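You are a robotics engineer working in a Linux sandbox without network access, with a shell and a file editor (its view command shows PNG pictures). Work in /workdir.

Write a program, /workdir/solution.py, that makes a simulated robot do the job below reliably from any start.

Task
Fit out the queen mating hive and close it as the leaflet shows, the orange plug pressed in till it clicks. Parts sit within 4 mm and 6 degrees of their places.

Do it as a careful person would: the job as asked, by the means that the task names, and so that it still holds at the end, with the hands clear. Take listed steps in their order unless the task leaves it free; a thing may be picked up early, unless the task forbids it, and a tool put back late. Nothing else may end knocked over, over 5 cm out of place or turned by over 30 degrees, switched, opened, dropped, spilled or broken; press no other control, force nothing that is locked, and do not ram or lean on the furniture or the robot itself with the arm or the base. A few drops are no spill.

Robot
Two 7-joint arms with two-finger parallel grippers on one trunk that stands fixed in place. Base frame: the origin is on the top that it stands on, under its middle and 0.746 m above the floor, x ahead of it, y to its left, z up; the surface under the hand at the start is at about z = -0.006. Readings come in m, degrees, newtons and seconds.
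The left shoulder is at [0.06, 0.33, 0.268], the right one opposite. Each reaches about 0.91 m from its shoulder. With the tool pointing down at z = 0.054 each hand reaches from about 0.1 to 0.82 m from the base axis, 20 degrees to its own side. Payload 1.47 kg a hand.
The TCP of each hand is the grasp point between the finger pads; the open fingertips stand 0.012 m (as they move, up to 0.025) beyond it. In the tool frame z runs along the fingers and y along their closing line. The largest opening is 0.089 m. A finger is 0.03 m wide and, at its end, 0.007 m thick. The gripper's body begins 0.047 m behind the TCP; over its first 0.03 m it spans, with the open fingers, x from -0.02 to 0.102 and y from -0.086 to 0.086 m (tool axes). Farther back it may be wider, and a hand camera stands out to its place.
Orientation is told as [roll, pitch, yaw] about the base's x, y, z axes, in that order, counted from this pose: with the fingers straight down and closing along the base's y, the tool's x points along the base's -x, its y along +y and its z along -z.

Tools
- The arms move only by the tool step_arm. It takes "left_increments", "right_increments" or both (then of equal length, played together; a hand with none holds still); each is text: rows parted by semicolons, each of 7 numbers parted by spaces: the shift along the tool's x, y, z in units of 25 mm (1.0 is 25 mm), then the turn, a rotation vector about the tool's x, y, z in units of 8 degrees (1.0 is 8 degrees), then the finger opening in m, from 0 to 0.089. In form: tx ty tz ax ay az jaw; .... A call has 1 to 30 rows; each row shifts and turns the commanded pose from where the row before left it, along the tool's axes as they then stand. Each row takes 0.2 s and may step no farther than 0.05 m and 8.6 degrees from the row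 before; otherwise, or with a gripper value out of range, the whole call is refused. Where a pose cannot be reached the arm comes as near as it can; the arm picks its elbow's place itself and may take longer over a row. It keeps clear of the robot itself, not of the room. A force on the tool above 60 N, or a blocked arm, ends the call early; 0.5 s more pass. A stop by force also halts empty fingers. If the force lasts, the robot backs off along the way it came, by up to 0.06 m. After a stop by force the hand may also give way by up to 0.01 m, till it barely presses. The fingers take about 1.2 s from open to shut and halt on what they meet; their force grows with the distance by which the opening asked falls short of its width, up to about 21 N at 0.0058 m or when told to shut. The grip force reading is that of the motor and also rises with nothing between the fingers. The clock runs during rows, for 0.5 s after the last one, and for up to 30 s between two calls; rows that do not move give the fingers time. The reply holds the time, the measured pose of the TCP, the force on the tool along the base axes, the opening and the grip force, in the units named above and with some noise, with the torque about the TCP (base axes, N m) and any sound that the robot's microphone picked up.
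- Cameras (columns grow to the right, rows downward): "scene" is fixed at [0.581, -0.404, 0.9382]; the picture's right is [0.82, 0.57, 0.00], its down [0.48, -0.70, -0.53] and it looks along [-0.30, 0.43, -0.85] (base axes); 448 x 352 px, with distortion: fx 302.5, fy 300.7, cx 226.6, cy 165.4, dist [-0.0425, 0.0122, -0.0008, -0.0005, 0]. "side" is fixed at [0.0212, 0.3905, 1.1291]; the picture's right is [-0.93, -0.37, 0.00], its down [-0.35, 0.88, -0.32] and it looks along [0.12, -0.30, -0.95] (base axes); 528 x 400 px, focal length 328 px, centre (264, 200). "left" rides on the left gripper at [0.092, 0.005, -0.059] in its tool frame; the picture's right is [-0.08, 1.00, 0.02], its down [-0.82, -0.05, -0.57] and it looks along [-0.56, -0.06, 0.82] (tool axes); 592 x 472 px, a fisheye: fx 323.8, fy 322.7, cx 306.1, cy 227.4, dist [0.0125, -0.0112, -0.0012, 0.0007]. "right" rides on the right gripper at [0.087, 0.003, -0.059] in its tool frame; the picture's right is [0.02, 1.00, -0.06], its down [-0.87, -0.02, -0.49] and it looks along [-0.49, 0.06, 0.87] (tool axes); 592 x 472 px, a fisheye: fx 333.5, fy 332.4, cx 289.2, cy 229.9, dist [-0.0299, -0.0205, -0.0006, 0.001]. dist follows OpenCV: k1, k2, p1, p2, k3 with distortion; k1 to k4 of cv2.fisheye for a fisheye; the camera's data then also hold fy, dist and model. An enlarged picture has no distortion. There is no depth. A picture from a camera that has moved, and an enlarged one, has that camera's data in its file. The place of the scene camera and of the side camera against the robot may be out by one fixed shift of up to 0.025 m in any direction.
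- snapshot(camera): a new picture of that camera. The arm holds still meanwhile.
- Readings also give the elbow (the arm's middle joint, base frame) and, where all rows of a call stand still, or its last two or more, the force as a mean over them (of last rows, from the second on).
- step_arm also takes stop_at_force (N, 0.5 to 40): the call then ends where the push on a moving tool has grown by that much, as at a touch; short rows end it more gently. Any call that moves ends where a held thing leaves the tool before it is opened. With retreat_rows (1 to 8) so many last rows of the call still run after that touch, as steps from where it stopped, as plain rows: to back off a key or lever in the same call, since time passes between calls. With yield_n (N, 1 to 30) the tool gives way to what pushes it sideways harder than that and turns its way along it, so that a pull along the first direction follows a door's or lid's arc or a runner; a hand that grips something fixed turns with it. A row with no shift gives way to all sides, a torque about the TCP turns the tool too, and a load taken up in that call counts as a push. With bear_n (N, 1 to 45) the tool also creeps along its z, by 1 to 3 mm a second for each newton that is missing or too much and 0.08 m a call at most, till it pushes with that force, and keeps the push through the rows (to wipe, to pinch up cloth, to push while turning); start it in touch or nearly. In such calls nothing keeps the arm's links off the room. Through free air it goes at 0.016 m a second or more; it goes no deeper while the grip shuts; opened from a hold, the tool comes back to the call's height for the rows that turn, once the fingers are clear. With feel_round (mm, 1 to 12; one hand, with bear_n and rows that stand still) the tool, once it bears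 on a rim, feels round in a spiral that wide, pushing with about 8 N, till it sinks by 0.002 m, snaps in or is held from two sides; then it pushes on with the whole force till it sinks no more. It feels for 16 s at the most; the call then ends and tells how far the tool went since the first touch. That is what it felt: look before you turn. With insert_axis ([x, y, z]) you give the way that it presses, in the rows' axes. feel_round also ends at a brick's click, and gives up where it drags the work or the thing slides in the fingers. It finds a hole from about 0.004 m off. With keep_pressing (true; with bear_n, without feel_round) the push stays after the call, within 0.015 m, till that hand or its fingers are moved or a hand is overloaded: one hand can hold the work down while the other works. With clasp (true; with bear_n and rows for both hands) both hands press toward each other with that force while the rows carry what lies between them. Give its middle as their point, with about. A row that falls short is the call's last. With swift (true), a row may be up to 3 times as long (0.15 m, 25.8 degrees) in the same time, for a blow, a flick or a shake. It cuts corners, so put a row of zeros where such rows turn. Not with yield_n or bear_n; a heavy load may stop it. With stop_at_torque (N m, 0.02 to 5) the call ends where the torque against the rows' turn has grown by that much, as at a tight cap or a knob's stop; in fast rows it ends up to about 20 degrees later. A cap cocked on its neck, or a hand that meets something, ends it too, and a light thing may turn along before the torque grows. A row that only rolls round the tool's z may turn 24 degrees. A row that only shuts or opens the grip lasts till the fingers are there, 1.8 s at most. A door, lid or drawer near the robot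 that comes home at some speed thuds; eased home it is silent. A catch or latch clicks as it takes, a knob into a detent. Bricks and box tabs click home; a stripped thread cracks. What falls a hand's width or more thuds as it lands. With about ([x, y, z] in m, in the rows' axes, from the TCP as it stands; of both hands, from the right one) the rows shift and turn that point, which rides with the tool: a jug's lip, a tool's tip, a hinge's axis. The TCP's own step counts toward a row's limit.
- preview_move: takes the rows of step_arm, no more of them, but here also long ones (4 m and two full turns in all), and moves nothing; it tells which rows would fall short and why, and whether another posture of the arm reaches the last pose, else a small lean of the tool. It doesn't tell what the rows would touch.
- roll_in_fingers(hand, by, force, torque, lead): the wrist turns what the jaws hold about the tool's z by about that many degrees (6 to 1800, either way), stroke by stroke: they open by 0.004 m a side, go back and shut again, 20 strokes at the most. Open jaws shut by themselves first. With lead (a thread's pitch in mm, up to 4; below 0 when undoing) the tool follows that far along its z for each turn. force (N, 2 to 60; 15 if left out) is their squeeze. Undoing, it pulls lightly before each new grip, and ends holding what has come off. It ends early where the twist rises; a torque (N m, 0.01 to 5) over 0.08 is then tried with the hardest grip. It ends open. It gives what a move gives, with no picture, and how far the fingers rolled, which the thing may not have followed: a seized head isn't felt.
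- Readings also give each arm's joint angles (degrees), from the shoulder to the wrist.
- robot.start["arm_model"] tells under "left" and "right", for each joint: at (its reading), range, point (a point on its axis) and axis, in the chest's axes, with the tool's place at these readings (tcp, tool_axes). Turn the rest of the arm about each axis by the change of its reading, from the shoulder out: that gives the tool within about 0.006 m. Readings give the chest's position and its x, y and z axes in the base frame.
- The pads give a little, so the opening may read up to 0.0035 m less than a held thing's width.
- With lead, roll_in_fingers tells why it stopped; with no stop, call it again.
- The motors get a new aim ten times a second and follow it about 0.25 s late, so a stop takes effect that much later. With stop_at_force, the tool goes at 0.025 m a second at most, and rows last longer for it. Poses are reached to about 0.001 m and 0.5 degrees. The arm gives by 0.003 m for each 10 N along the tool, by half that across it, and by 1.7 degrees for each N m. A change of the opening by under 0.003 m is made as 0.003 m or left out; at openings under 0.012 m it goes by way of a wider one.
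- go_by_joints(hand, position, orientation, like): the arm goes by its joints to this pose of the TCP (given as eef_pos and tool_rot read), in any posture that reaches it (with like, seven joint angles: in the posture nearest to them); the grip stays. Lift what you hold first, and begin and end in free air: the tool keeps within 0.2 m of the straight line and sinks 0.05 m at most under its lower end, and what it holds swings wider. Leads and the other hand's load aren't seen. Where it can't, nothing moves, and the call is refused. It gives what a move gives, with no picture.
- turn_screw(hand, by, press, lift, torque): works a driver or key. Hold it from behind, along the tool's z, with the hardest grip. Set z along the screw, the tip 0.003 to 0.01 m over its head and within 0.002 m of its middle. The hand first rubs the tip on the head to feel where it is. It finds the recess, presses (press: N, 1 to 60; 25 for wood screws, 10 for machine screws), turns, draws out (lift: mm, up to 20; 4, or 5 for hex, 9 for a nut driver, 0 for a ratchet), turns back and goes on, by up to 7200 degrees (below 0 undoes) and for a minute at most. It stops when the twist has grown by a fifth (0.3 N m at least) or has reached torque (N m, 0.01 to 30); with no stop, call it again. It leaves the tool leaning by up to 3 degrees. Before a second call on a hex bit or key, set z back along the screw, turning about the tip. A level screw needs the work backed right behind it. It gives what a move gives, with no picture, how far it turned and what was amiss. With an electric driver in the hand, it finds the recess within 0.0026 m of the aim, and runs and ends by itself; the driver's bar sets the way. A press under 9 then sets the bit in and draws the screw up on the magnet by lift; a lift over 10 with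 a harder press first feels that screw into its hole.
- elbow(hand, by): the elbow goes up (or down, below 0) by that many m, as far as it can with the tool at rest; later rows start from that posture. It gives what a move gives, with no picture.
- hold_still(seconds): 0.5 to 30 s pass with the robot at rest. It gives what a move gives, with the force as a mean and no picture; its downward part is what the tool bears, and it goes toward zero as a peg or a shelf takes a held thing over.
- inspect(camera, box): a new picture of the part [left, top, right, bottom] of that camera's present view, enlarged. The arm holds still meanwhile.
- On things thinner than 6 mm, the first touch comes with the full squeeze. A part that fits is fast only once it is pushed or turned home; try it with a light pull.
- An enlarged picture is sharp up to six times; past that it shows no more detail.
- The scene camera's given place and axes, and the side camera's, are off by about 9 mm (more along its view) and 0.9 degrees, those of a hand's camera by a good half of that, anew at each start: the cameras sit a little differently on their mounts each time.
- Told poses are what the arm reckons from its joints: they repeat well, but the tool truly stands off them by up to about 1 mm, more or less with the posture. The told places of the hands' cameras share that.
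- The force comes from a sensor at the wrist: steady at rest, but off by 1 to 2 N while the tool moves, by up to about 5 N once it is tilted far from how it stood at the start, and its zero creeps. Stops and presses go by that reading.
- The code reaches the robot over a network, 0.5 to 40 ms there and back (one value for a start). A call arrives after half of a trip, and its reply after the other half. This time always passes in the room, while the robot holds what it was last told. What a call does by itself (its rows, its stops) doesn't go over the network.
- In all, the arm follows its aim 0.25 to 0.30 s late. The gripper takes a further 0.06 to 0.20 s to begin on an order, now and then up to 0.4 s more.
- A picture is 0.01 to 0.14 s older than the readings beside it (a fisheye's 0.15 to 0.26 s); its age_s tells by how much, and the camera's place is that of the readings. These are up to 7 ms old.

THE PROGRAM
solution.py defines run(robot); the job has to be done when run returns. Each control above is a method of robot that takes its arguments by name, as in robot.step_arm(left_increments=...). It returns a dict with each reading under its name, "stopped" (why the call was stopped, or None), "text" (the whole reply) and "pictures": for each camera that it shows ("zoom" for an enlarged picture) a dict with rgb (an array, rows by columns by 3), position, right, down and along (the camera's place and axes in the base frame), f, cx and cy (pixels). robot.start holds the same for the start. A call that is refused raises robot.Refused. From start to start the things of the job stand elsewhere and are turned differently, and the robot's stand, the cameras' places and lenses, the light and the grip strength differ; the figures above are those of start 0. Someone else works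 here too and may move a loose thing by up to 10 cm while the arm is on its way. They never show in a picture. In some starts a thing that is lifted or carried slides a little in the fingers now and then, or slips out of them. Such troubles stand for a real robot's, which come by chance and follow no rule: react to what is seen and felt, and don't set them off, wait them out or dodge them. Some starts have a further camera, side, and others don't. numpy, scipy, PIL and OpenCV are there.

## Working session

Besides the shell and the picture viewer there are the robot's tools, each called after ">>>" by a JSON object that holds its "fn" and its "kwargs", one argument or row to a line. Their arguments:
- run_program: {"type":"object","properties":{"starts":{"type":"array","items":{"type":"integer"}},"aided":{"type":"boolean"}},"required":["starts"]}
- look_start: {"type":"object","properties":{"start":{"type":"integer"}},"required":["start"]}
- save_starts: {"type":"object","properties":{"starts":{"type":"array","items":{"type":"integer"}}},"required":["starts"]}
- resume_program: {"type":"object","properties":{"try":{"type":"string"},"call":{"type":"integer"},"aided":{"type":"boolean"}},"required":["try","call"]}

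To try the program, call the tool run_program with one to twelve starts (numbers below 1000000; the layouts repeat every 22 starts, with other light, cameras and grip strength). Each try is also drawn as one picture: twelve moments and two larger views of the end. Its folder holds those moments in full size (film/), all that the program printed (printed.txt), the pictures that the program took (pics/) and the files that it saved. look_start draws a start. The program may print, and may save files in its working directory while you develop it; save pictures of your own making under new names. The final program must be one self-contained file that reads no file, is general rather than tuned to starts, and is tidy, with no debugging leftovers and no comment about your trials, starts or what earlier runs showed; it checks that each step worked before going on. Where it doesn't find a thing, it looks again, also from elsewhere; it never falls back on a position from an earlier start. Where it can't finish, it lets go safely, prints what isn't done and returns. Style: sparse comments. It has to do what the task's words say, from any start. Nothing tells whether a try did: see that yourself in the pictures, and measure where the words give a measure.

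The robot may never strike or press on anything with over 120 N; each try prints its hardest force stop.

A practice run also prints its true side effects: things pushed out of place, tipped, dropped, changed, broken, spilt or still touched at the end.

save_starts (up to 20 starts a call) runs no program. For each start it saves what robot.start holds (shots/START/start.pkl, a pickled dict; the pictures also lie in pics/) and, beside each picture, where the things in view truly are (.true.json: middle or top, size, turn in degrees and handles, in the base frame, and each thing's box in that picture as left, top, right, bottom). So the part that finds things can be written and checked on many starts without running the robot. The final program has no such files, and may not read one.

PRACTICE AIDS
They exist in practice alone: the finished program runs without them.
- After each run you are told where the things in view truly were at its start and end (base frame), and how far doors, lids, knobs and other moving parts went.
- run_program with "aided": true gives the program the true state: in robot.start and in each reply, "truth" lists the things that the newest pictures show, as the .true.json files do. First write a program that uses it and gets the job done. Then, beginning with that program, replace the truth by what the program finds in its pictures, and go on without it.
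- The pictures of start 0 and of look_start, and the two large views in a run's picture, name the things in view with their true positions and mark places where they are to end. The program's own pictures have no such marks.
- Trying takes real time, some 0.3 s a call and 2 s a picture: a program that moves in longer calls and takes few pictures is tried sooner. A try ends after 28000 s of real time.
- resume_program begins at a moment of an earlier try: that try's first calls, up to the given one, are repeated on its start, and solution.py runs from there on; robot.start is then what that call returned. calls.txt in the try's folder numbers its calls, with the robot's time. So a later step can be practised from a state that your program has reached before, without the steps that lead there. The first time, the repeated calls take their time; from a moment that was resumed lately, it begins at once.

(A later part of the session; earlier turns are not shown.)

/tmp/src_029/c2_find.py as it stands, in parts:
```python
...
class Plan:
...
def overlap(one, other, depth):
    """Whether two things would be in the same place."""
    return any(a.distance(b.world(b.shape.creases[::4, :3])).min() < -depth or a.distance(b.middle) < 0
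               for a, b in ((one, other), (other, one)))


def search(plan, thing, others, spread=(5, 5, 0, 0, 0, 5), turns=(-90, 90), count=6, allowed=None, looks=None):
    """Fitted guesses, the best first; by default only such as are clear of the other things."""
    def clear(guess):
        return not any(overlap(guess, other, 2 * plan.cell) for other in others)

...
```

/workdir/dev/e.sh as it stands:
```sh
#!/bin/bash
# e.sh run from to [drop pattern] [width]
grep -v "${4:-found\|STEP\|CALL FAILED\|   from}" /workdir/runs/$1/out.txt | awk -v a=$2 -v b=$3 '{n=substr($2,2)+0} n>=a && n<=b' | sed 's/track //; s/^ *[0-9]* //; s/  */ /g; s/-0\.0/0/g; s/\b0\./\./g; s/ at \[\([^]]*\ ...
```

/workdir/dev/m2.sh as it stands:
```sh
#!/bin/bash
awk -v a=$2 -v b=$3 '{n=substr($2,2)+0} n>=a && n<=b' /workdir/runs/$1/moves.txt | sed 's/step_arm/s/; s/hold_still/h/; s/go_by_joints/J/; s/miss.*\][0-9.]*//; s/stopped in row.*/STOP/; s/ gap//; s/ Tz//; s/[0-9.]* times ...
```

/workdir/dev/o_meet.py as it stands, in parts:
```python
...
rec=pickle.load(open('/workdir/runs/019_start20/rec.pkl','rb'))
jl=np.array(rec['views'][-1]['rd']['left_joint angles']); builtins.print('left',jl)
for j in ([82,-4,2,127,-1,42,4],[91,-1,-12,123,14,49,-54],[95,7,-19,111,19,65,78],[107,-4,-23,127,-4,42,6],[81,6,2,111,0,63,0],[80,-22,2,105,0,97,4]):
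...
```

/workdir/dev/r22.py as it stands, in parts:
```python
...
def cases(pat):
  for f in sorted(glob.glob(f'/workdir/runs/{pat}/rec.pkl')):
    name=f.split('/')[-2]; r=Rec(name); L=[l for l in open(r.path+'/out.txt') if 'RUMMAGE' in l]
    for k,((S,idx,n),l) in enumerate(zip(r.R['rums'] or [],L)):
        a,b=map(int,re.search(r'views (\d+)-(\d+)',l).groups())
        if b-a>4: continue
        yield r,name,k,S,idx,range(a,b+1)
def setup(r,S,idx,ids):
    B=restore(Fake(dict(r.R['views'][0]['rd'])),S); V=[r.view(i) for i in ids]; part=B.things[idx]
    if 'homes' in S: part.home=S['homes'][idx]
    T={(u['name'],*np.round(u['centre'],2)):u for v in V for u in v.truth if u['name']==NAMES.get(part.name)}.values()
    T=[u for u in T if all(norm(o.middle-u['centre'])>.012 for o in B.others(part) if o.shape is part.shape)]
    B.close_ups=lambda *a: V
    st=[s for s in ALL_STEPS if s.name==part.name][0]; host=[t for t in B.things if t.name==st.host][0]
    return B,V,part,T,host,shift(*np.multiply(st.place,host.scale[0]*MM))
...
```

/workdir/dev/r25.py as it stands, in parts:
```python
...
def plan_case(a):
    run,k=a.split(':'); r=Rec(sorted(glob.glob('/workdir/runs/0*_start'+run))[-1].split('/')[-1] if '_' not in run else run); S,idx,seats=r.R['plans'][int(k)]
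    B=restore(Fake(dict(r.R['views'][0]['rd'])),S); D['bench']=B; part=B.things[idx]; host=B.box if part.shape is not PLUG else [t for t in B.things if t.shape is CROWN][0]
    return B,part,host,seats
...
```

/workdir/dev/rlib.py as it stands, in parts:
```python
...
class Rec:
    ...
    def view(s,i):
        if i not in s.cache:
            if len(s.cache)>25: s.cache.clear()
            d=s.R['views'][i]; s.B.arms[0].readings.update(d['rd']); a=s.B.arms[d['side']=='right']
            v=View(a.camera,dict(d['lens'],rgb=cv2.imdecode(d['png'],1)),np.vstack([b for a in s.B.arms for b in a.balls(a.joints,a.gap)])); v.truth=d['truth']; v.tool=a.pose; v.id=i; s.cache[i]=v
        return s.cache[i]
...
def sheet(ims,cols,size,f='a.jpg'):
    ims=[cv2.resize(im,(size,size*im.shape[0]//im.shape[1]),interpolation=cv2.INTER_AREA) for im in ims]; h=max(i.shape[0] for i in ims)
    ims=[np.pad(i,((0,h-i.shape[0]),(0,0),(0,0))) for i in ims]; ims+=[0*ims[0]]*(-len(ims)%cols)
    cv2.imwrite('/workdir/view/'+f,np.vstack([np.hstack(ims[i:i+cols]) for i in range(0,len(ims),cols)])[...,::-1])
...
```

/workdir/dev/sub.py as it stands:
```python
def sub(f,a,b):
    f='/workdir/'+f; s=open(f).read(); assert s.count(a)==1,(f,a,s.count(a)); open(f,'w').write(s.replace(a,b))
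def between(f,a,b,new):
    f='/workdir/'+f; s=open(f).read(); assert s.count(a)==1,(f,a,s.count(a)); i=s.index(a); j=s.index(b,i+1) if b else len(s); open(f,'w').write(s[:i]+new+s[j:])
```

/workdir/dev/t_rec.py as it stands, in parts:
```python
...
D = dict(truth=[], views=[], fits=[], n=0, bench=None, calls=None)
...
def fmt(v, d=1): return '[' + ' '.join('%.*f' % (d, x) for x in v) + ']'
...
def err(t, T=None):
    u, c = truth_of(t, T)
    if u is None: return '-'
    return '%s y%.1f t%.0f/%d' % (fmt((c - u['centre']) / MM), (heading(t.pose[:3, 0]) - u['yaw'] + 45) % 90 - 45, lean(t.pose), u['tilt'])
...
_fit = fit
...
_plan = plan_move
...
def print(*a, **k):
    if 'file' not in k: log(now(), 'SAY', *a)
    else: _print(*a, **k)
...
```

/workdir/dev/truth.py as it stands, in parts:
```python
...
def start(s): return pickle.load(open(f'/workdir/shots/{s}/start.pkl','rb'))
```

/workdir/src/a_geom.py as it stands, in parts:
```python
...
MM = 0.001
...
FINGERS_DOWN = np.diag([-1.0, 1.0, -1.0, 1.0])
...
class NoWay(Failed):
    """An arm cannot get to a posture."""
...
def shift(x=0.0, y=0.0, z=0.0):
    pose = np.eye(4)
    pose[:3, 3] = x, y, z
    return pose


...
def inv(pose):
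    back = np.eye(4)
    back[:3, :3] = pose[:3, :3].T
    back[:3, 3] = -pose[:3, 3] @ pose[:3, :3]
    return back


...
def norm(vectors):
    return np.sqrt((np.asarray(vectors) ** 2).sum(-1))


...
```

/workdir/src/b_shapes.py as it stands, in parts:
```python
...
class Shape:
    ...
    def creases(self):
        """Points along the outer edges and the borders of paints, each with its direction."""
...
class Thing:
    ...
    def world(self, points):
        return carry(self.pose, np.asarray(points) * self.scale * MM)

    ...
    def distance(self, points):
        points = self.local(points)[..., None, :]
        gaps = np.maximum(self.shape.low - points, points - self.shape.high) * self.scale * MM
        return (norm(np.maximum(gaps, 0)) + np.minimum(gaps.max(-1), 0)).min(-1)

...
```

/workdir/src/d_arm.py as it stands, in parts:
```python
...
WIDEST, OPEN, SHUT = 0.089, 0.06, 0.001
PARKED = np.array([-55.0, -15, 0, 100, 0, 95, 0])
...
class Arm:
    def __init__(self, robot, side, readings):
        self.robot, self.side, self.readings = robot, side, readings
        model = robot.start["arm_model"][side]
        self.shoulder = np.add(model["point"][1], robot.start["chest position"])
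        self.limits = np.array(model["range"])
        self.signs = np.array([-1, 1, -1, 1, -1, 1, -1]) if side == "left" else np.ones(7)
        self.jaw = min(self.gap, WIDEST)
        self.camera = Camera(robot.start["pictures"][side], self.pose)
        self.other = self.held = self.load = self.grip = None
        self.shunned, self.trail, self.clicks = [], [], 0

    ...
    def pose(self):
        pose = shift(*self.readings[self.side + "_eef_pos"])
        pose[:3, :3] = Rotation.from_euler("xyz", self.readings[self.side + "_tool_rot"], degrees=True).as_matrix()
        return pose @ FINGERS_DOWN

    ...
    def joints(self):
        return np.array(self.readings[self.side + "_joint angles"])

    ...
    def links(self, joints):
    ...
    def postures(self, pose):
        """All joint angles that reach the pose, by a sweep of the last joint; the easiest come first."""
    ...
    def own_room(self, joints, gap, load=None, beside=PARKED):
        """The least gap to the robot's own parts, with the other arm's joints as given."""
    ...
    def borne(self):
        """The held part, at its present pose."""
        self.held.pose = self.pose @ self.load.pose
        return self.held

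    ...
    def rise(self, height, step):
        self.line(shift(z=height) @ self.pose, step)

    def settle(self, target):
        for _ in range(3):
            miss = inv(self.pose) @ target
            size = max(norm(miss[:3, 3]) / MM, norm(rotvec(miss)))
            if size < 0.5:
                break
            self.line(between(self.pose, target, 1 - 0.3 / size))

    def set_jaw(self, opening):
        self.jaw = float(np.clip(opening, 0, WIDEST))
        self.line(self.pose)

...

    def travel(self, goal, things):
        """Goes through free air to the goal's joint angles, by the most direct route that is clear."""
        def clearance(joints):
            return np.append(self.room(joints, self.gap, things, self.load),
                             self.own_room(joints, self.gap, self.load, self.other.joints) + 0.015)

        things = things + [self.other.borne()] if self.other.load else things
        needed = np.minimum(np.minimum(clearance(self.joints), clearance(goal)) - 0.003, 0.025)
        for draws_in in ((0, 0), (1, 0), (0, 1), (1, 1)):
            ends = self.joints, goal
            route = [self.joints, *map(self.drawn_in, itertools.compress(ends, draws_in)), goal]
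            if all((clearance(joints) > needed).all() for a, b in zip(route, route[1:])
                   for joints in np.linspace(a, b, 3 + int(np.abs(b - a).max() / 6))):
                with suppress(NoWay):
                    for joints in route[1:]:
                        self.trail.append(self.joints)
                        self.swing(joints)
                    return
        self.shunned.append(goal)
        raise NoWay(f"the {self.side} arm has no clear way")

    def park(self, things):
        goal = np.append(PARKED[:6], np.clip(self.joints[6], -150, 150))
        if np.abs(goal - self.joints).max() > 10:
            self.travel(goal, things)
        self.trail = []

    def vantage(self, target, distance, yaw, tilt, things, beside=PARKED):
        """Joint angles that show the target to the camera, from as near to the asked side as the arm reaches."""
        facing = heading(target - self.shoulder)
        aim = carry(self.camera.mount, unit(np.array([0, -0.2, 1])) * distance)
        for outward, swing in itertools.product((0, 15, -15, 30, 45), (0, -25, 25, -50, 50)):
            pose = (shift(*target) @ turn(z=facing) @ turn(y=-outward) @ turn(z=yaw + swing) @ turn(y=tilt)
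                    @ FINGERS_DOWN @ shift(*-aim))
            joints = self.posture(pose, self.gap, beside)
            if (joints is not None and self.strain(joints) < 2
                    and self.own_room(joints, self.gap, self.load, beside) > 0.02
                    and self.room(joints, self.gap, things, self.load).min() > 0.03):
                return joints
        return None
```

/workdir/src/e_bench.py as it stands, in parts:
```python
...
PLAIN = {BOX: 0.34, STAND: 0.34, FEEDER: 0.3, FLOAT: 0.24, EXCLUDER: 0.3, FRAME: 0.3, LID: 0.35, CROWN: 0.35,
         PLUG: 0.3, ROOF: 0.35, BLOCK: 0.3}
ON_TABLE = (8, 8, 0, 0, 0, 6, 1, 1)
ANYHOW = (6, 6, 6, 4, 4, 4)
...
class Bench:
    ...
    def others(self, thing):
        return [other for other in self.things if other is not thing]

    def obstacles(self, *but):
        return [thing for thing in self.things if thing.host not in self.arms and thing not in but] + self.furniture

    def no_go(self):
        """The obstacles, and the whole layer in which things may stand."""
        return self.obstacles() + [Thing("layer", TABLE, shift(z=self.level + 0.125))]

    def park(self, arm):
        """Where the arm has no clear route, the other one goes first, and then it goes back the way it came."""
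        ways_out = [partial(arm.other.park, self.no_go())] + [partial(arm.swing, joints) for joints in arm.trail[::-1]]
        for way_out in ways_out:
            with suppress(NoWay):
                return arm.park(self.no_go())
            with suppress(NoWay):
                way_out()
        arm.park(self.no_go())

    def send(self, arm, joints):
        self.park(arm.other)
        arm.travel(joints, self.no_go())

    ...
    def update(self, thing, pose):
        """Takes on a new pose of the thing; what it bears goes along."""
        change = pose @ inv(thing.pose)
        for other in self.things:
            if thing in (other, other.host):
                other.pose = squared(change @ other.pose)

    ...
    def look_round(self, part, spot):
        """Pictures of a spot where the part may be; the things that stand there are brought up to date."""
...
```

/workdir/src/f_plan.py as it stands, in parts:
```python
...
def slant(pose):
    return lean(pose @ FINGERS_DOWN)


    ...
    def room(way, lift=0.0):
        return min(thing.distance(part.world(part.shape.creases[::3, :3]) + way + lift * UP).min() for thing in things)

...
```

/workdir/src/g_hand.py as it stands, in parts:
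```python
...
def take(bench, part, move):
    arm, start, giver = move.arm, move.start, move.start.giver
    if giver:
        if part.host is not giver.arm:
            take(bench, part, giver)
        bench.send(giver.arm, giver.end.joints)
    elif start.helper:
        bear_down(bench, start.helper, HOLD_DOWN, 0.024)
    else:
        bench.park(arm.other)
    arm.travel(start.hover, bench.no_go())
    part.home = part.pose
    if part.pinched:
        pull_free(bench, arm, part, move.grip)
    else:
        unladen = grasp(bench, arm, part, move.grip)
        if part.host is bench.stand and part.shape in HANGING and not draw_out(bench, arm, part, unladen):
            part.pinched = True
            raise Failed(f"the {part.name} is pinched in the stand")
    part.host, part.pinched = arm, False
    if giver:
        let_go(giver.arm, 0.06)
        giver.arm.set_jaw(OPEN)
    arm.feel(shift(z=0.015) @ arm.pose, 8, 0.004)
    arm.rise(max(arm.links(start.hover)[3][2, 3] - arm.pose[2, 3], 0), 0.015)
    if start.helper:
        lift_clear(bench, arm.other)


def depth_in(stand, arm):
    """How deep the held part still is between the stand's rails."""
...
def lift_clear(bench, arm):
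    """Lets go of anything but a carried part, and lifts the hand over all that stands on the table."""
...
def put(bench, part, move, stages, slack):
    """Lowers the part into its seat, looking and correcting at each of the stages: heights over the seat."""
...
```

View /workdir/view/a.jpg

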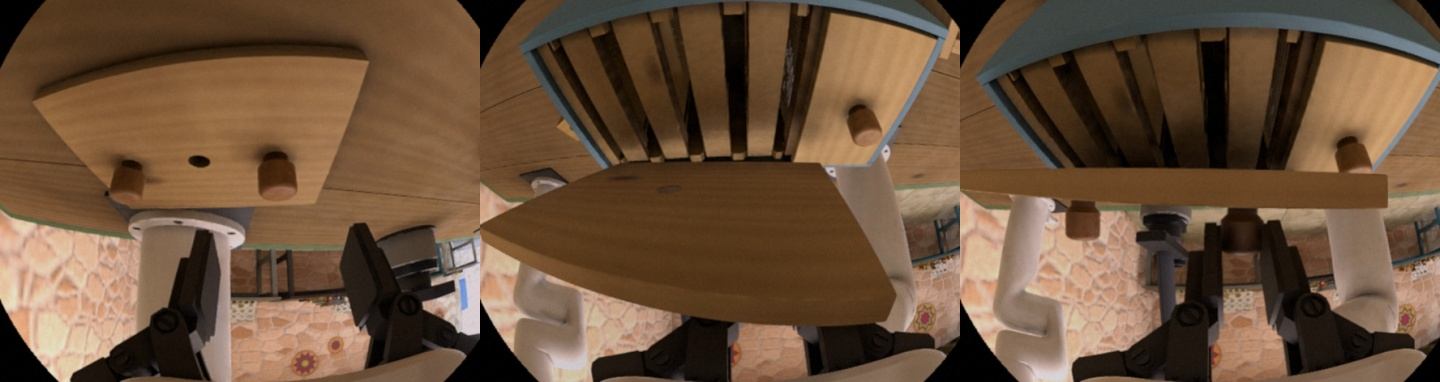

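```bash
cd /workdir/dev && grep "PLAN\|STEP\|TIME\| lift " ../runs/031_start188/out.txt | tail -n +7 | cut -c1-110; ./m2.sh 031_start188 1128 1136; ./e.sh 031_start188 1134 1330 "NOT SEEN\|CALL\|   from\|PLAN\|track" | head; python3 r25.py 188:8 197:6 197:7 197:10
```

```text
 353 #199 STEP 3 excluder
 353 #199 PLAN 3 excluder  right to box slant 15/15 drop 9 cost 1.6 
 391 #222 PLAN 4 excluder  left to box slant 1/0 drop 6 cost 1.9 at [75 62 126] slant 0
3586 #1008   lift 1.6 score 0.57 view 60 [0.4 -0.3 -0.2] y-0.3 t0/0
3629 #1036 STEP 4 frame
3629 #1036 PLAN 5 frame  right to box slant 0/0 drop 1 cost 0.0 
3756 #1070   lift 0.6 score 0.67 view 67 [-0.3 0.3 -0.5] y-0.3 t0/0
3799 #1102 STEP 5 frame
3799 #1102 PLAN 6 frame  right to box slant 0/0 drop 0 cost 0.0 
4288 #1272 PLAN 7 NONE
4438 #1321 TIME UP
3905 #1128 r s [455 -255 123.7] [-0.5 0.2 -5.3] 20.1 0.01 
3906 #1129 r h [456 -255 124.2] [-0.6 0.0 -5.5] 20.1 -0.02 
3917 #1130 r h [455 -255 124.2] [-0.5 0.8 -4.6] 20.1 0.02 
3927 #1131 r h [455 -255 125.7] [-2.3 0.1 -0.6] 20.1 0.03 
3929 #1132 r s [455 -255 128.8] [-0.1 0.1 -0.6] 20.1 0.02 
3930 #1133 r h [455 -255 128.8] [-0.1 0.1 -0.6] 20.1 0.03 
3931 #1134 r s FAILED the frame slipped out of the fingers
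3932 #1135 l s [281 645 424.8] [0.6 0.6 0.9] 59.7 0.03 
3936 #1136 r s [455 -255 187.9] [-0.3 0.2 0.0] 0.0 0.02 
#1134 SAY frame: the frame slipped out of the fingers
#1154 RUMMAGE frame False views 74-78 top .27 [-2.7 32.7 -2.6] y-.8 t0/0 at [360 61 59] 31s
#1198 RUMMAGE frame False views 87-91 top .12 [-242.0 -276.8 -52.6] y11.9 t88/0 at [216 -631 1] 29s
#1215 RUMMAGE frame False views 92-96 top .16 [-440.6 -202.3 34.3] y0.7 t21/0 at [17 -556 88] 30s
#1233 RUMMAGE frame False views 97-101 top .15 [-313.0 -212.5 25.4] y-.2 t48/0 at [145 -566 79] 28s
#1253 RUMMAGE frame False views 102-106 top .13 [-.4 55.6 -20.9] y-7.2 t91/0 at [363 84 41] 31s
#1272 RUMMAGE frame True views 107-111 top .43 [-2.9 28.7 -6.0] y-1.1 t2/0 at [360 57 56] 29s
#1272 SAY frame: the frame cannot be gripped where it lay
#1293 RUMMAGE frame False views 112-116 top .16 [21.7 63.4 -31.0] y11.6 t81/0 at [385 91 31] 31s
#1321 TIME UPTraceback (most recent call last):
  File "/workdir/dev/r25.py", line 10, in <module>
    B,part,host,seats=plan_case(a); things=B.obstacles(part); G=[g for g in grips(part) if slant(part.pose@g.pose)<70]; why=collections.Counter(); t0=time.process_time()
                      ~~~~~~~~~^^^
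  File "/workdir/dev/r25.py", line 5, in plan_case
    run,k=a.split(':'); r=Rec(sorted(glob.glob('/workdir/runs/0*_start'+run))[-1].split('/')[-1] if '_' not in run else run); S,idx,seats=r.R['plans'][int(k)]
                                                                                                                                          ~~~~~~~~~~~~^^^^^^^^
IndexError: list index out of range
```

```bash
cd /workdir/dev && ./m2.sh 031_start197 662 677; ./e.sh 031_start197 660 860 "NOT SEEN\|CALL\|   from\|PLAN\|track\|SAY"; python3 - <<'E'
from rlib import *
ims=[]
for run,ns in (('031_start188',(1150,1155,1160)),('031_start197',(700,708,716))):
    r=Rec(run); N=np.array([v['n'] for v in r.R['views']]); ims+=[r.view(int(np.abs(N-n).argmin())).lens['rgb'] for n in ns]
sheet(ims,3,480)
E
```

```text
1877 #662 r h [521 -246 219.6] [0.1 -0.2 -0.1] 10.4 -0.01 
1878 #663 r s [521 -246 221.1] [-0.1 -0.2 -0.4] 10.4 -0.02 
1880 #664 r h [521 -246 221.6] [0.2 -0.1 -0.2] 10.4 -0.01 
1881 #665 r s [520 -246 225.0] [0.1 -0.2 -0.3] 10.4 -0.02 
1882 #666 r h [520 -246 224.7] [0.1 -0.4 -0.3] 10.4 -0.03 
1883 #667 r s [520 -246 230.6] [0.2 -0.1 0.0] 10.4 -0.01 
1884 #668 r h [520 -246 230.3] [0.4 -0.1 0.1] 10.4 -0.02 
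1885 #669 r h [520 -246 230.4] [0.4 0.1 -0.2] 10.4 -0.01 
1885 #670 r snapshot [520 -246 230.4] [0.4 0.1 -0.2] 10.4 0.00 taken
1887 #671 r s [520 -246 245.3] [0.3 0.0 -0.1] 10.4 -0.01 
1888 #672 r s [520 -246 306.2] [0.2 0.2 -0.2] 10.4 -0.01 
1890 #673 l s [445 -360 123.3] [-0.3 2.2 1.9] 0.0 -0.17 STOP
1893 #674 l s [445 -360 188.9] [-0.1 1.8 0.5] 0.0 -0.15 
1895 #675 l s [446 -360 188.9] [-0.1 1.9 0.4] 60.0 -0.15 
1896 #676 l J FAILED the excluder slipped out of the fingers
1898 #677 l s [558 -201 193.2] [1.2 3.2 1.2] 60.0 -0.22 STOP
#670 lift 3.6 score .37 view 54 [3.3 .4 1.9] y0.2 t2/0
#708 RUMMAGE excluder True views 55-59 top .57 [.0 1.0 -1.4] y-13.9 t87/89 at [564 -153 -3] 31s
#735 RUMMAGE excluder True views 60-64 top .55 [.2 .5 -.5] y-13.1 t87/89 at [580 -128 -3] 32s
#763 RUMMAGE excluder True views 65-69 top .50 [-.4 0 -.8] y24.6 t88/89 at [557 -147 -3] 34s
#790 RUMMAGE excluder True views 70-74 top .56 [.3 .4 -1.1] y-15.0 t87/89 at [580 -128 -3] 32s
#818 RUMMAGE excluder True views 75-79 top .49 [-.1 -.1 -.5] y22.8 t88/89 at [557 -146 -3] 33s
#847 RUMMAGE excluder True views 80-84 top .61 [.3 .4 -1.1] y-19.2 t87/89 at [581 -127 -3] 32s
```

View /workdir/view/a.jpg

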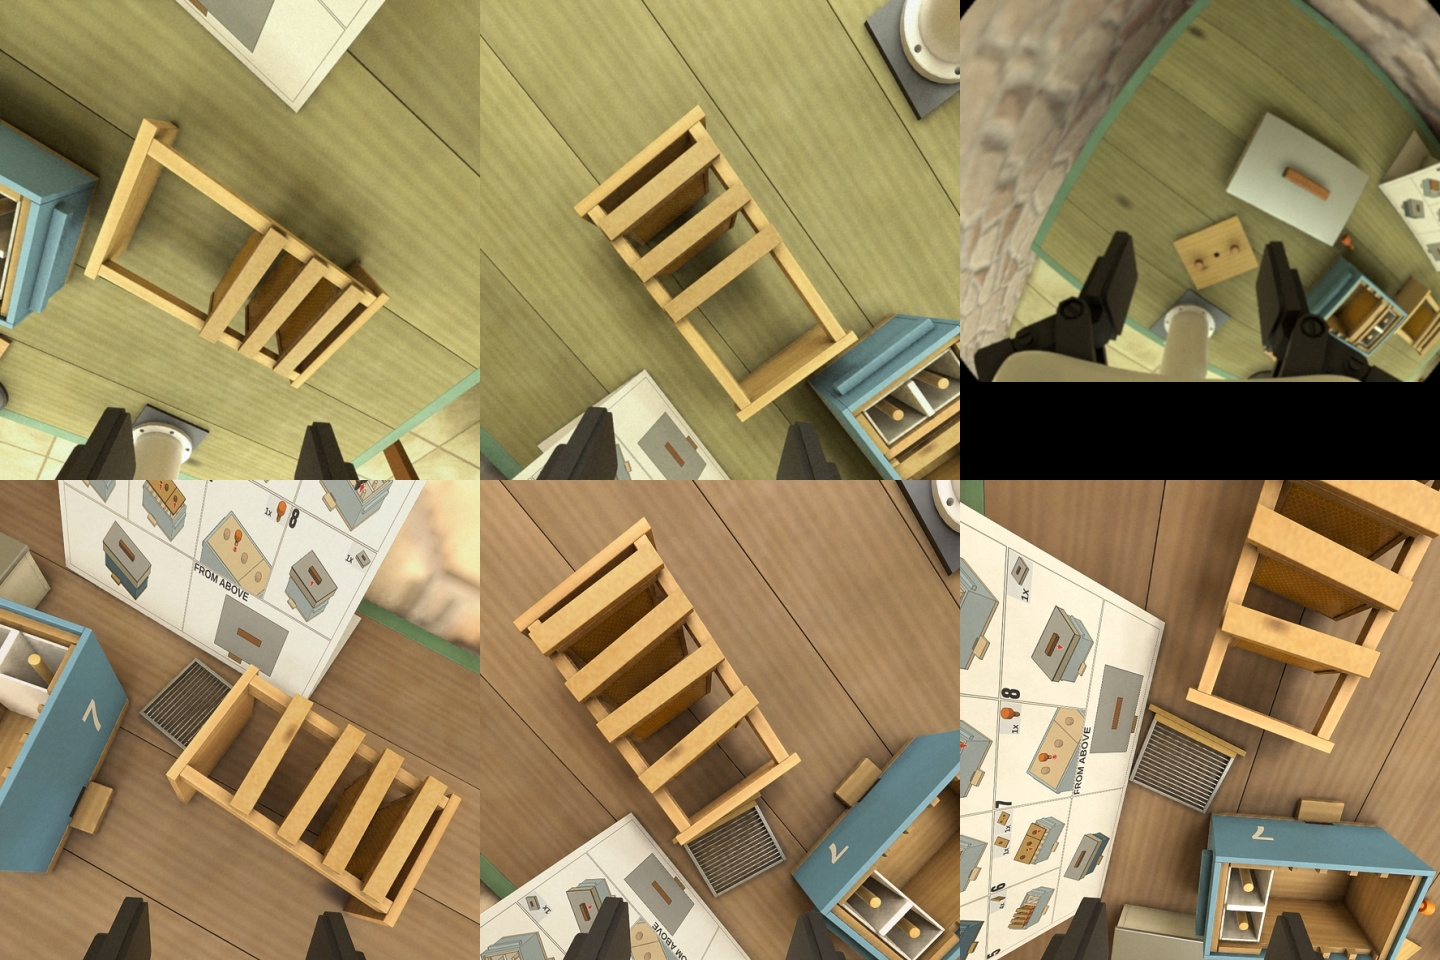

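```bash
cd /workdir/dev && cat r22.py; grep -n "^ *67[5-7][ :]" ../runs/031_start197/calls.txt | cut -c1-400; grep "#67[2-7] " ../runs/031_start197/moves.txt | cut -c1-200; grep "#676 " ../runs/031_start197/out.txt | cut -c1-250;  grep -n "^ *59[5-8][ :]" ../runs/030_start167/calls.txt | cut -c1-400
```

```text
from rlib import *
import re
def cases(pat):
  for f in sorted(glob.glob(f'/workdir/runs/{pat}/rec.pkl')):
    name=f.split('/')[-2]; r=Rec(name); L=[l for l in open(r.path+'/out.txt') if 'RUMMAGE' in l]
    for k,((S,idx,n),l) in enumerate(zip(r.R['rums'] or [],L)):
        a,b=map(int,re.search(r'views (\d+)-(\d+)',l).groups())
        if b-a>4: continue
        yield r,name,k,S,idx,range(a,b+1)
def setup(r,S,idx,ids):
    B=restore(Fake(dict(r.R['views'][0]['rd'])),S); V=[r.view(i) for i in ids]; part=B.things[idx]
    if 'homes' in S: part.home=S['homes'][idx]
    T={(u['name'],*np.round(u['centre'],2)):u for v in V for u in v.truth if u['name']==NAMES.get(part.name)}.values()
    T=[u for u in T if all(norm(o.middle-u['centre'])>.012 for o in B.others(part) if o.shape is part.shape)]
    B.close_ups=lambda *a: V
    st=[s for s in ALL_STEPS if s.name==part.name][0]; host=[t for t in B.things if t.name==st.host][0]
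    return B,V,part,T,host,shift(*np.multiply(st.place,host.scale[0]*MM))
if __name__=='__main__':
  solution.log=lambda *a:None
  for a in sys.argv[1:]:
   run,kk=a.split(':')
   for r,name,k,S,idx,ids in cases('0*_start'+run):
    if kk and str(k) not in kk.split(','): continue
    B,V,part,T,host,seat=setup(r,S,idx,ids); D['bench']=B; t0=time.process_time(); far=T and norm((part.middle-T[0]['centre'])[:2]); F=[]
    solution.fit=lambda *a,**k:(F.append(solution._fit(*a,**k)),D.update(last=F[-1]),F[-1])[2]
    ok=B.rummage(part,part.middle if np.isscalar(r.R["rums"][k][2]) else r.R["rums"][k][2],host,seat); e=lambda t: norm(t.middle-truth_of(t,T)[0]['centre']) if T else 1; good=e(part)<.006; F=[f for f in F if f.shape is part.shape]
    print(run,k,part.name,'OK' if ok and good else 'WRONG' if ok else 'miss','far %.2f'%far if T else 'unseen',T and T[0]['tilt'],'%.0f'%lean(part.pose),'near %d/%d'%(sum(e(f)<.006 for f in F),len(F)),*['%.2f/%.0f/%.0f'%(f.score,e(f)/MM,lean(f.pose)) for f in F[-6:-2]],'%.0fs'%(time.process_time()-t0),flush=True)
675:675 1900.0 s step_arm
676:676 1900.7 s step_arm
677:677 1902.5 s step_arm
1888 #672 r step_arm [520.8 -246.0 306.2] [0.2 0.2 -0.2] gap 10.4 Tz -0.01 miss [0.3 0.4 0.3]0.0 
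1890 #673 l step_arm [445.0 -360.2 123.3] [-0.3 2.2 1.9] gap 0.0 Tz -0.17 miss [-3.2 1.6 -66.4]1.1 stopped in row 5 (left hand): the force on the tool changed by as much as was asked; the commanded po
1893 #674 l step_arm [445.9 -360.3 188.9] [-0.1 1.8 0.5] gap 0.0 Tz -0.15 miss [0.9 -0.1 -0.4]0.1 
1895 #675 l step_arm [446.0 -360.2 188.9] [-0.1 1.9 0.4] gap 60.0 Tz -0.15 miss [0.1 0.1 0.0]0.1 
1896 #676 l go_by_joints FAILED the excluder slipped out of the fingers
1898 #677 l step_arm [558.9 -201.6 193.2] [1.2 3.2 1.2] gap 60.0 Tz -0.22 miss [10.1 11.0 -5.0]4.1 stopped in row 7 (left hand): the force on the tool changed by as much as was asked (hand on the othe
1896 #676 CALL FAILED the excluder slipped out of the fingers stopped (right hand): the held thing left the tool; the commanded pose is now the measured one [548.8 -212.6 166.5] 0.06
1896 #676 SAY excluder: the excluder slipped out of the fingers
595:595 2099.6 s step_arm
596:596 2102.5 s go_by_joints
597:597 2105.5 s go_by_joints
598:598 2107.6 s go_by_joints
```

```bash
cd /workdir/dev && cat > r40.py <<'E'
from r25 import *
for case,n,lp,rp,stop in (('197:4',670,[446,-360.2,188.9],[520.8,-246,306.2],[548.8,-212.6,166.5]),('167:4',585,[417.3,-275.7,186.1],[407,-115,306],[394.2,-42.4,209.3])):
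    B,part,host,seats=plan_case(case); r=Rec('03*_start'+case[:3]); v=min((v for v in r.R['views'] if v['n']<=n),key=lambda v:abs(v['n']-n)); L,R=B.arms; L.readings.update(v['rd'])
    print(v['n'],fmt(L.joints,0),fmt(R.joints,0),'slant',slant(L.pose))
    for a,p in ((L,lp),(R,rp)):
        pose=a.pose; pose[:3,3]=np.array(p)*MM; P=a.postures(pose); j=P[np.abs(P-a.joints).sum(1).argmin()]
        a.readings[a.side+'_joint angles']=j; a.readings[a.side+'_eef_pos']=pose[:3,3]
    L.readings['left_finger_gap']=.06
    part.pose=shift(z=rp[2]*MM-.017-part.world((0,0,101))[2])@part.pose; R.held=part; R.load=part.put(inv(R.pose)@part.pose); part.host=R
    def swing(goal):
        print('  leg',fmt(L.joints,0),'->',fmt(goal,0))
        for j in np.linspace(L.joints,goal,9): print('     ',fmt(L.links(j)[3][:3,3]/MM,0),'%.0f'%(L.room(j,.06,[part])[0]/MM),'own %.0f'%(L.own_room(j,.06,None,R.joints)/MM),end='')
        print(); L.readings['left_joint angles']=goal
    L.swing=swing
    try: L.park(B.no_go())
    except NoWay as e: print(e); swing(np.append(PARKED[:6],L.joints[6]))
E
python3 r40.py
```

```text
670 [71 53 -12 70 -33 25 64] [10 12 -0 100 2 83 9] slant 42.21164355903458
the left arm has no clear way
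  leg [71 47 -11 70 -30 31 58] -> [-55 -15 0 100 0 95 58]
      [446 -360 189] 29 own -0      [601 -204 232] -8 own -27      [692 -18 271] 180 own 119      [718 172 305] 370 own 242      [686 345 336] 530 own 242      [610 485 363] 611 own 242      [505 582 387] 618 own 242      [391 635 408] 618 own 242      [281 646 425] 618 own 227
536 [75 45 -9 80 -45 48 98] [17 -1 8 114 10 79 28] slant 41.21953322562873
the left arm has no clear way
  leg [75 39 -8 79 -42 53 93] -> [-55 -15 0 100 0 95 93]
      [417 -276 186] 73 own -5      [549 -135 226] 11 own -55      [627 29 263] 131 own 8      [650 196 296] 283 own 164      [625 349 326] 407 own 242      [562 476 355] 420 own 242      [475 568 380] 425 own 242      [377 624 404] 425 own 242      [281 646 425] 425 own 227
```

```bash
cd /workdir && python3 - <<'E'
import sys; sys.path.insert(0,'dev')
from sub import *
between('src/d_arm.py','    def travel(self, goal, things):','    def vantage(','''    def clearance(self, joints, things):
        things = things + [self.other.borne()] if self.other.load else things
        return np.append(self.room(joints, self.gap, things, self.load),
                         self.own_room(joints, self.gap, self.load, self.other.joints) + 0.015)

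    def follow(self, postures, things):
        """Goes through these postures if the way is roomy, or no tighter than its ends; tells whether it got there."""
        route = [self.joints, *postures]
        needed = np.minimum(np.minimum(*(self.clearance(route[end], things) for end in (0, -1))) - 0.003, 0.025)
        if all((self.clearance(joints, things) > needed).all() for a, b in zip(route, postures)
               for joints in np.linspace(a, b, 4 + int(np.abs(b - a).max() / 5))):
            with suppress(NoWay):
                for joints in postures:
                    self.swing(joints)
                return True
        return False

    def travel(self, goal, things):
        """Goes through free air to the goal's joint angles, by the most direct route that is clear."""
        for draws_in in (0, 0), (1, 0), (0, 1), (1, 1):
            if self.follow([*map(self.drawn_in, itertools.compress((self.joints, goal), draws_in)), goal], things):
                return
        self.shunned.append(goal)
        raise NoWay(f"the {self.side} arm has no clear way")

    def sidestep(self, things):
        """Goes to a roomier posture near by."""
        near = np.clip(np.random.default_rng(0).normal(self.joints, 10, (300, 7)), *(self.limits + [5, -5]).T)
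        roomiest = sorted(near, key=lambda joints: -self.clearance(joints, things).min())[:20]
        return any(self.follow([joints], things) for joints in roomiest)

    def park(self, things):
        goal = np.append(PARKED[:6], np.clip(self.joints[6], -150, 150))
        if np.abs(goal - self.joints).max() > 10:
            self.travel(goal, things)

''')
sub('src/d_arm.py','self.shunned, self.trail, self.clicks = [], [], 0','self.shunned, self.clicks = [], 0')
between('src/e_bench.py','    def park(self, arm):','    def send(','''    def park(self, arm):
        for make_way in arm.other.park, arm.sidestep, arm.other.sidestep, arm.other.park, arm.sidestep:
            with suppress(NoWay):
                return arm.park(self.no_go())
            with suppress(NoWay):
                make_way(self.no_go())
        return arm.park(self.no_go())

''')
sub('src/g_hand.py','''        lift_clear(bench, arm.other)


def depth_in''','''        arm.other.rise(0.04, 0.005)
        arm.other.sidestep(bench.no_go())
        arm.other.set_jaw(OPEN)


def depth_in''')
sub('src/c2_find.py','''    return any(a.distance(b.world(b.shape.creases[::4, :3])).min() < -depth or a.distance(b.middle) < 0
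               for a, b in ((one, other), (other, one)))''','''    return any(a.distance(b.world(b.shape.creases[::4, :3])).min() < -depth
               or max(a.distance(b.middle), b.distance(b.middle)) < 0 for a, b in ((one, other), (other, one)))''')
sub('src/e_bench.py','ROOF: 0.35','ROOF: 0.26')
E
./build.sh t_common t_rec; cd dev; cat > r41.py <<'E'
from r25 import *
import re
for f in sorted(glob.glob('/workdir/runs/03[01]_*/out.txt')):
    m=re.search(r'PLAN (\d+) excluder .* at \[',open(f).read())
    if not m: continue
    run=f.split('/')[-2]; B,part,host,seats=plan_case(run+':'+m.group(1)); part.pinched=True; mv=solution._plan(B,part,host,seats); h=mv.start.helper
    if not h: continue
    def place(a,j,gap):
        p=a.links(j)[3]; a.readings.update({a.side+'_joint angles':j,a.side+'_eef_pos':p[:3,3],a.side+'_finger_gap':gap,a.side+'_tool_rot':Rotation.from_matrix((p@FINGERS_DOWN)[:3,:3]).as_euler('xyz',degrees=True)})
    P=h.arm.postures(shift(z=.025)@h.pose); place(h.arm,P[np.abs(P-h.joints).sum(1).argmin()],0); R=mv.arm; place(R,mv.start.hover,.01)
    R.held=part; R.load=part.put(inv(mv.grip.pose)); part.host=R; out=[]
    for a in B.arms:
        def swing(goal,a=a):
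            C=np.array([a.clearance(j,B.obstacles()) for j in np.linspace(a.joints,goal,40)]); 
            out.append('%s[%d: things %.0f own %.0f>%.0f>%.0f]'%(a.side[0],norm((a.links(goal)[3]-a.pose)[:3,3])/MM,C[:,:-1].min()/MM,C[0,-1]/MM-15,C[:,-1].min()/MM-15,C[-1,-1]/MM-15)); place(a,goal,a.gap)
        a.swing=swing
    t0=time.process_time()
    try: h.arm.sidestep(B.no_go()); place(h.arm,h.arm.joints,.06); B.send(R,mv.end.hover)
    except NoWay as e: out.append(str(e))
    print(run[-3:],h.arm.side[0],*out,'%.0fs'%(time.process_time()-t0),flush=True)
E
timeout 560 python3 r41.py
```

```text
154 r r[195: things 12 own 77>61>64] r[395: things 55 own 64>64>228] l[234: things 55 own 166>134>183] 1s
155 r r[197: things 15 own 44>44>73] r[196: things 55 own 72>72>122] the left arm has no clear way 1s
159 r r[204: things 19 own 77>77>110] r[444: things 50 own 110>110>220] l[171: things 50 own 138>138>242] 1s
165 r r[220: things 20 own 67>67>96] r[579: things 54 own 86>86>227] l[202: things 54 own 229>229>242] 1s
167 r r[166: things 13 own 92>92>103] r[513: things 59 own 103>103>227] l[209: things 56 own 177>177>242] 1s
168 l l[226: things 14 own 79>79>103] l[599: things 50 own 93>93>227] r[317: things 50 own 229>229>242] 1s
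170 r r[207: things 14 own 75>63>78] r[408: things 50 own 58>58>227] l[237: things 50 own 195>195>240] 1s
176 l l[132: things 14 own 8>8>17] l[73: things 54 own 17>17>35] r[181: things 54 own 36>36>82] r[536: things 54 own 82>18>132] l[1018: things 54 own 52>52>227] r[655: things 54 own 228>159>159] 3s
177 l l[160: things 27 own 84>83>83] l[997: things 55 own 83>83>227] r[308: things 55 own 163>163>225] 1s
181 r r[204: things 21 own 77>77>111] r[443: things 49 own 111>111>219] l[171: things 49 own 137>137>242] 1s
182 r r[197: things 15 own 49>49>70] r[149: things 55 own 70>70>107] the left arm has no clear way 1s
187 r r[220: things 20 own 67>67>96] r[579: things 54 own 87>87>227] l[203: things 54 own 228>228>242] 1s
188 r r[217: things 19 own 71>71>102] r[468: things 54 own 102>102>228] l[187: things 54 own 201>201>239] 1s
189 r r[166: things 13 own 92>92>103] r[512: things 58 own 103>103>228] l[207: things 56 own 179>179>242] 1s
197 l l[51: things 17 own 24>24>25] l[47: things 36 own 25>25>28] r[181: things 56 own 41>41>124] r[512: things 56 own 124>33>151] l[1075: things 37 own 72>72>227] r[658: things 56 own 227>225>225] 3s
```

```bash
cd /workdir && for rng in "225 300" "600 640"; do set -- $rng; awk '$4=="hold_still" || $4=="step_arm"' runs/031_start188/moves.txt | awk -v a=$1 -v b=$2 '{n=substr($2,2)+0} n>=a && n<=b' | sed 's/\[//g; s/\]//g' | awk '{printf "%s%s%s:%s/%s ", $3, substr($4,1,1), $1, $7, $10}'; echo; done; for r in runs/031_*; do echo -n "${r##*start}: $(grep 'STEP [34] ' $r/out.txt | awk '{printf "%s ", $1}'); "; done
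```

```text
rs410:131.7/-0.2 rh411:132.0/-0.2 rs413:119.1/0.3 rs414:119.1/2.4 rs415:119.1/5.6 rs416:119.1/7.0 rs416:119.1/11.0 rs417:119.1/13.1 rs418:119.1/16.2 rs419:119.1/18.2 rs419:119.1/21.2 rs420:119.1/21.5 rs421:119.1/25.6 rs422:119.1/26.1 rs422:119.1/29.9 rs423:119.1/31.1 rs424:119.1/34.1 rs425:119.1/35.7 lh432:301.6/0.0 ls438:159.1/0.1 lh439:159.1/0.3 ls440:159.7/0.3 ls443:119.5/0.5 ls444:119.7/0.3 ls444:119.7/0.2 ls445:120.1/0.2 lh446:120.1/0.1 ls448:120.4/2.5 ls450:120.4/-2.5 lh452:120.5/-3.6 lh458:120.5/-3.6 lh463:120.5/-3.4 lh469:120.6/-3.3 lh474:120.6/-3.2 lh480:120.6/-3.1 lh485:120.7/-3.1 lh491:120.7/-3.1 lh496:120.7/-3.0 lh502:120.7/-2.9 ls503:120.7/-5.5 lh505:120.8/-6.4 lh511:120.9/-6.3 lh516:120.9/-6.2 lh522:121.0/-6.0 lh527:121.1/-5.8 lh533:121.1/-5.5 ls534:121.2/-7.6 lh536:121.2/-7.7 lh542:121.2/-7.5 lh547:121.3/-7.5 lh553:121.4/-7.6 lh558:121.5/-7.6 lh564:121.6/-7.4 lh569:121.6/-7.3 lh575:121.7/-7.2 lh580:121.8/-7.2 lh586:121.9/-7.0 ls587:121.9/-11.2 lh589:122.0/-12.4 lh595:122.2/-12.0 lh600:122.3/-11.6 lh606:122.6/-11.2 ls606:122.6/-14.0 lh609:122.7/-14.0 lh614:122.8/-13.7 lh620:123.0/-13.4 lh626:123.3/-13.0 lh631:123.4/-12.8 lh637:123.6/-12.6 lh642:123.8/-12.3 lh648:123.9/-11.9 lh653:124.1/-11.5 
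lh1921:164.5/-12.9 lh1926:164.7/-12.6 lh1932:164.9/-12.3 lh1938:165.2/-12.0 lh1943:165.4/-11.8 ls1946:165.3/0.9 ls1948:204.8/1.1 lh1949:204.9/0.9 ls1950:204.7/0.9 lh1950:204.5/0.9 ls1952:204.2/0.6 ls1955:165.0/1.1 ls1955:164.1/1.1 lh1956:164.5/1.1 ls1958:164.6/1.2 ls1958:164.6/-0.8 lh1961:164.6/-1.9 lh1966:164.6/-1.8 lh1972:164.7/-1.7 lh1977:164.7/-1.6 lh1983:164.7/-1.4 lh1988:164.8/-1.4 lh1994:164.8/-1.4 lh2000:164.8/-1.2 ls2000:164.9/-3.5 lh2003:164.9/-4.6 lh2008:165.0/-4.6 lh2014:165.1/-4.3 lh2019:165.2/-4.0 lh2025:165.2/-3.8 ls2026:165.3/-6.2 lh2028:165.4/-7.2 lh2034:165.5/-7.0 lh2039:165.6/-6.7 lh2045:165.8/-6.1 ls2046:165.8/-9.4 lh2048:165.9/-10.4 lh2054:166.0/-9.9 lh2059:166.2/-9.5 
176: 364 2096 ; 177: 361 1858 ; 178: 341 410 ; 181: 311 1895 ; 182: 373 1813 ; 184: 366 5512 ; 187: 352 1676 ; 188: 353 3629 ; 189: 462 2184 ; 191: 420 493 ; 194: 322 1908 ; 197: 403 ; 
```

```bash
cd /workdir && python3 - <<'E'
import sys; sys.path.insert(0,'dev')
from sub import *
between('src/d_arm.py','        for draws_in in (0, 0), (1, 0), (0, 1), (1, 1):','        self.shunned.append(goal)','''        for _ in range(3):
            for draws_in in (0, 0), (1, 0), (0, 1), (1, 1):
                if self.follow([*map(self.drawn_in, itertools.compress((self.joints, goal), draws_in)), goal], things):
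                    return
            if self.clearance(self.joints, things).min() > 0.05 or not self.sidestep(things):
                break
''')
sub('src/e_bench.py','arm.other.park, arm.sidestep, arm.other.sidestep, arm.other.park, arm.sidestep:','arm.other.park, arm.sidestep, arm.other.sidestep:')
E
./build.sh t_common t_rec; cd dev; cat > r42.py <<'E'
from r22 import *
solution.log=lambda *a:None
for r,name,k,S,idx,ids in cases('031_start188'):
    if k: continue
    B,V,part,T,host,seat=setup(r,S,idx,ids); D['bench']=B; W=B.look_round(part,part.middle); print(B.stand.scale,part.scale)
    for g in map(part.put,(part.pose,part.home)):
        s=solution._fit(g,W,ANYHOW,B.others(part)); print(err(g,T),err(s,T),'%.2f'%s.score,[(o.name,[round(a.distance(b.world(b.shape.creases[::4,:3])).min()/MM,1) for a,b in((s,o),(o,s))]) for o in B.obstacles(part) if overlap(s,o,.002)])
E
python3 r42.py; grep "found\|scale" ../runs/031_start188/out.txt | grep "stand\|scale"; ./m2.sh 031_start188 1118 1128 | tr '\n' ';'
```

```text
[1.01 1.   1.  ] [1.01 1.01 1.01]
[2.3 0.0 11.7] y-0.3 t1/4 [0.3 0.3 0.0] y-0.6 t3/4 0.42 []
[1.3 -2.9 -1.7] y-0.4 t0/4 [0.0 0.3 -0.5] y-0.6 t3/4 0.44 []
scale 1.0097 level -6.3
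   found stand 0.44 [-0.6 -0.3 -1.2] y-0.4 t0/0
3829 #1118 r h [455 -255 118.5] [-0.8 0.1 -2.9] 20.1 0.01 ;3839 #1119 r h [455 -255 118.9] [-0.9 -0.1 -1.6] 20.1 0.01 ;3850 #1120 r h [455 -255 119.0] [-0.7 -0.3 -1.1] 20.1 0.03 ;3851 #1121 r s [454 -255 120.8] [-0.3 -0.1 -6.0] 20.1 0.02 ;3852 #1122 r h [455 -255 121.5] [-0.4 -0.1 -5.6] 20.1 0.00 ;3862 #1123 r h [455 -255 121.7] [-0.4 0.8 -4.9] 20.1 0.02 ;3873 #1124 r h [455 -255 121.9] [-0.4 0.6 -4.3] 20.1 0.02 ;3883 #1125 r h [455 -255 122.8] [-0.6 0.1 -2.1] 20.1 0.03 ;3894 #1126 r h [455 -255 123.0] [-0.5 0.1 -1.3] 20.1 0.02 ;3904 #1127 r h [455 -255 123.2] [-0.5 0.1 -0.9] 20.1 0.03 ;3905 #1128 r s [455 -255 123.7] [-0.5 0.2 -5.3] 20.1 0.01 ;
```

```bash
cd /workdir/dev && ./e.sh 031_start184 215 1420 "NOT SEEN.*x\|CALL\|   from\| frame \| float \| feeder \| box " 110 | grep -v held | head -48; ./e.sh 031_start182 425 470 "CALL\|   from\| frame \| float \| feeder \| box " 110
```

```text
#221 SAY excluder: the excluder is pinched in the stand
#229 32 excluder .68 d [.7 -.2 -.1] [-.2 0 .0] err [-1.7 .7 -1.2] y-.3 t1/0 
#232 33 excluder .40 d [-1.0 .2 -.2] [.4 .3 .0] err [-2.7 .9 -1.4] y-.3 t1/0 
#611 34 excluder .48 d [.8 .2 .1] [.8 -.3 0] err [-1.7 .6 -1.0] y-.3 t2/1 
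#614 35 excluder .44 d [.3 .6 .0] [.4 -.3 -.1] err [-1.4 1.2 -.9] y-.4 t2/1 
#740 lift 10.8 score .44 view 53 [-.5 .8 -1.0] y-.3 t3/3
#745 36 excluder .28 d [0 -.9 -2.7] [.3 .8 .4] err [-1.7 -.1 7.5] y0.0 t3/1 
#748 37 excluder .35 d [-.8 .7 -2.6] [-.2 -.5 -.6] err [-2.5 .6 4.9] y-.6 t3/1 
#876 lift 10.3 score .46 view 56 [-1.1 .4 -.2] y0.3 t3/3
#881 38 excluder .23 d [.2 -1.6 -2.8] [1.0 .6 .0] err [-2.0 -.7 12.5] y0.4 t4/2 
#884 39 excluder .24 d [1.1 -.2 -1.5] [-1.2 .5 -1.3] err [-.8 -1.0 11.0] y-.9 t3/2 
#893 SAY excluder: the excluder is not between the fingers
#910 41 stand .61 d [.1 .9 .0] [.0 .0 -.4] err [-.6 .1 -.8] y0.2 t0/0 
#910 RUMMAGE excluder True views 59-63 top .57 [-.9 .5 -.1] y0.1 t2/2 at [465 -415 83] 32s
#936 44 excluder .71 d [.4 -1.4 -.8] [-1.6 .2 -.1] err [-.5 -.9 -.8] y0.0 t0/2 
#939 45 excluder .42 d [1.1 2.2 -.1] [2.3 -.3 .1] err [.5 1.3 -1.0] y0.2 t2/2 
#1076 46 excluder .16 d [.3 -.8 .8] [1.5 .1 -3.7] err [8.1 1.8 4.7] y0.6 t4/8 NOT SEEN
#1076 SAY excluder: the excluder is not where it was
#1098 48 stand .23 d [-6.3 .1 .0] [.0 .0 -5.9] err [12.0 -.8 -.8] y0.4 t0/0 NOT SEEN
#1137 RUMMAGE excluder True views 67-82 top .57 [-.4 -.1 0] y0 t2/2 at [455 -415 106] 41s
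#1163 51 excluder .57 d [.2 -1.2 -1.2] [-1.2 .2 -.2] err [-1.3 -1.3 -1.2] y-.2 t1/2 
#1166 52 excluder .51 d [1.5 .1 -.6] [.2 -.3 .1] err [.2 -1.2 -1.8] y-.2 t1/2 
#1288 53 excluder .12 d [.5 2.4 -1.0] [2.0 -.2 -.8] err [12.3 2.1 10.5] y0.9 t3/0 NOT SEEN
#1288 SAY excluder: the excluder is not where it was
#1311 55 stand .28 d [-.2 -2.6 .0] [.0 .0 -2.0] err [12.4 -1.5 -.8] y0.4 t0/0 NOT SEEN
#1348 RUMMAGE excluder True views 86-101 top .58 [-.9 .3 .1] y0.1 t0/0 at [444 -416 127] 43s
#1374 58 excluder .46 d [.7 -.2 -1.1] [.3 .1 -.5] err [-1.2 .1 -1.0] y-.4 t0/0 
#1377 59 excluder .42 d [1.4 .1 -.7] [.1 -.4 .1] err [.2 .2 -1.8] y-.3 t0/0 
#433 39 excluder .18 d [.7 .4 -1.4] [-.5 .4 -.9] err [-8.2 .4 10.7] y0.7 t2/2 NOT SEEN
#433 SAY excluder: the excluder is not where it was
#454 41 stand .60 d [5.7 -3.6 0] [0 0 -2.1] err [.4 -.3 -1.1] y0.5 t0/0 
#454 RUMMAGE excluder True views 49-53 top .64 [-.1 -.8 -.1] y0.5 t2/2 at [398 -345 95] 31s
```

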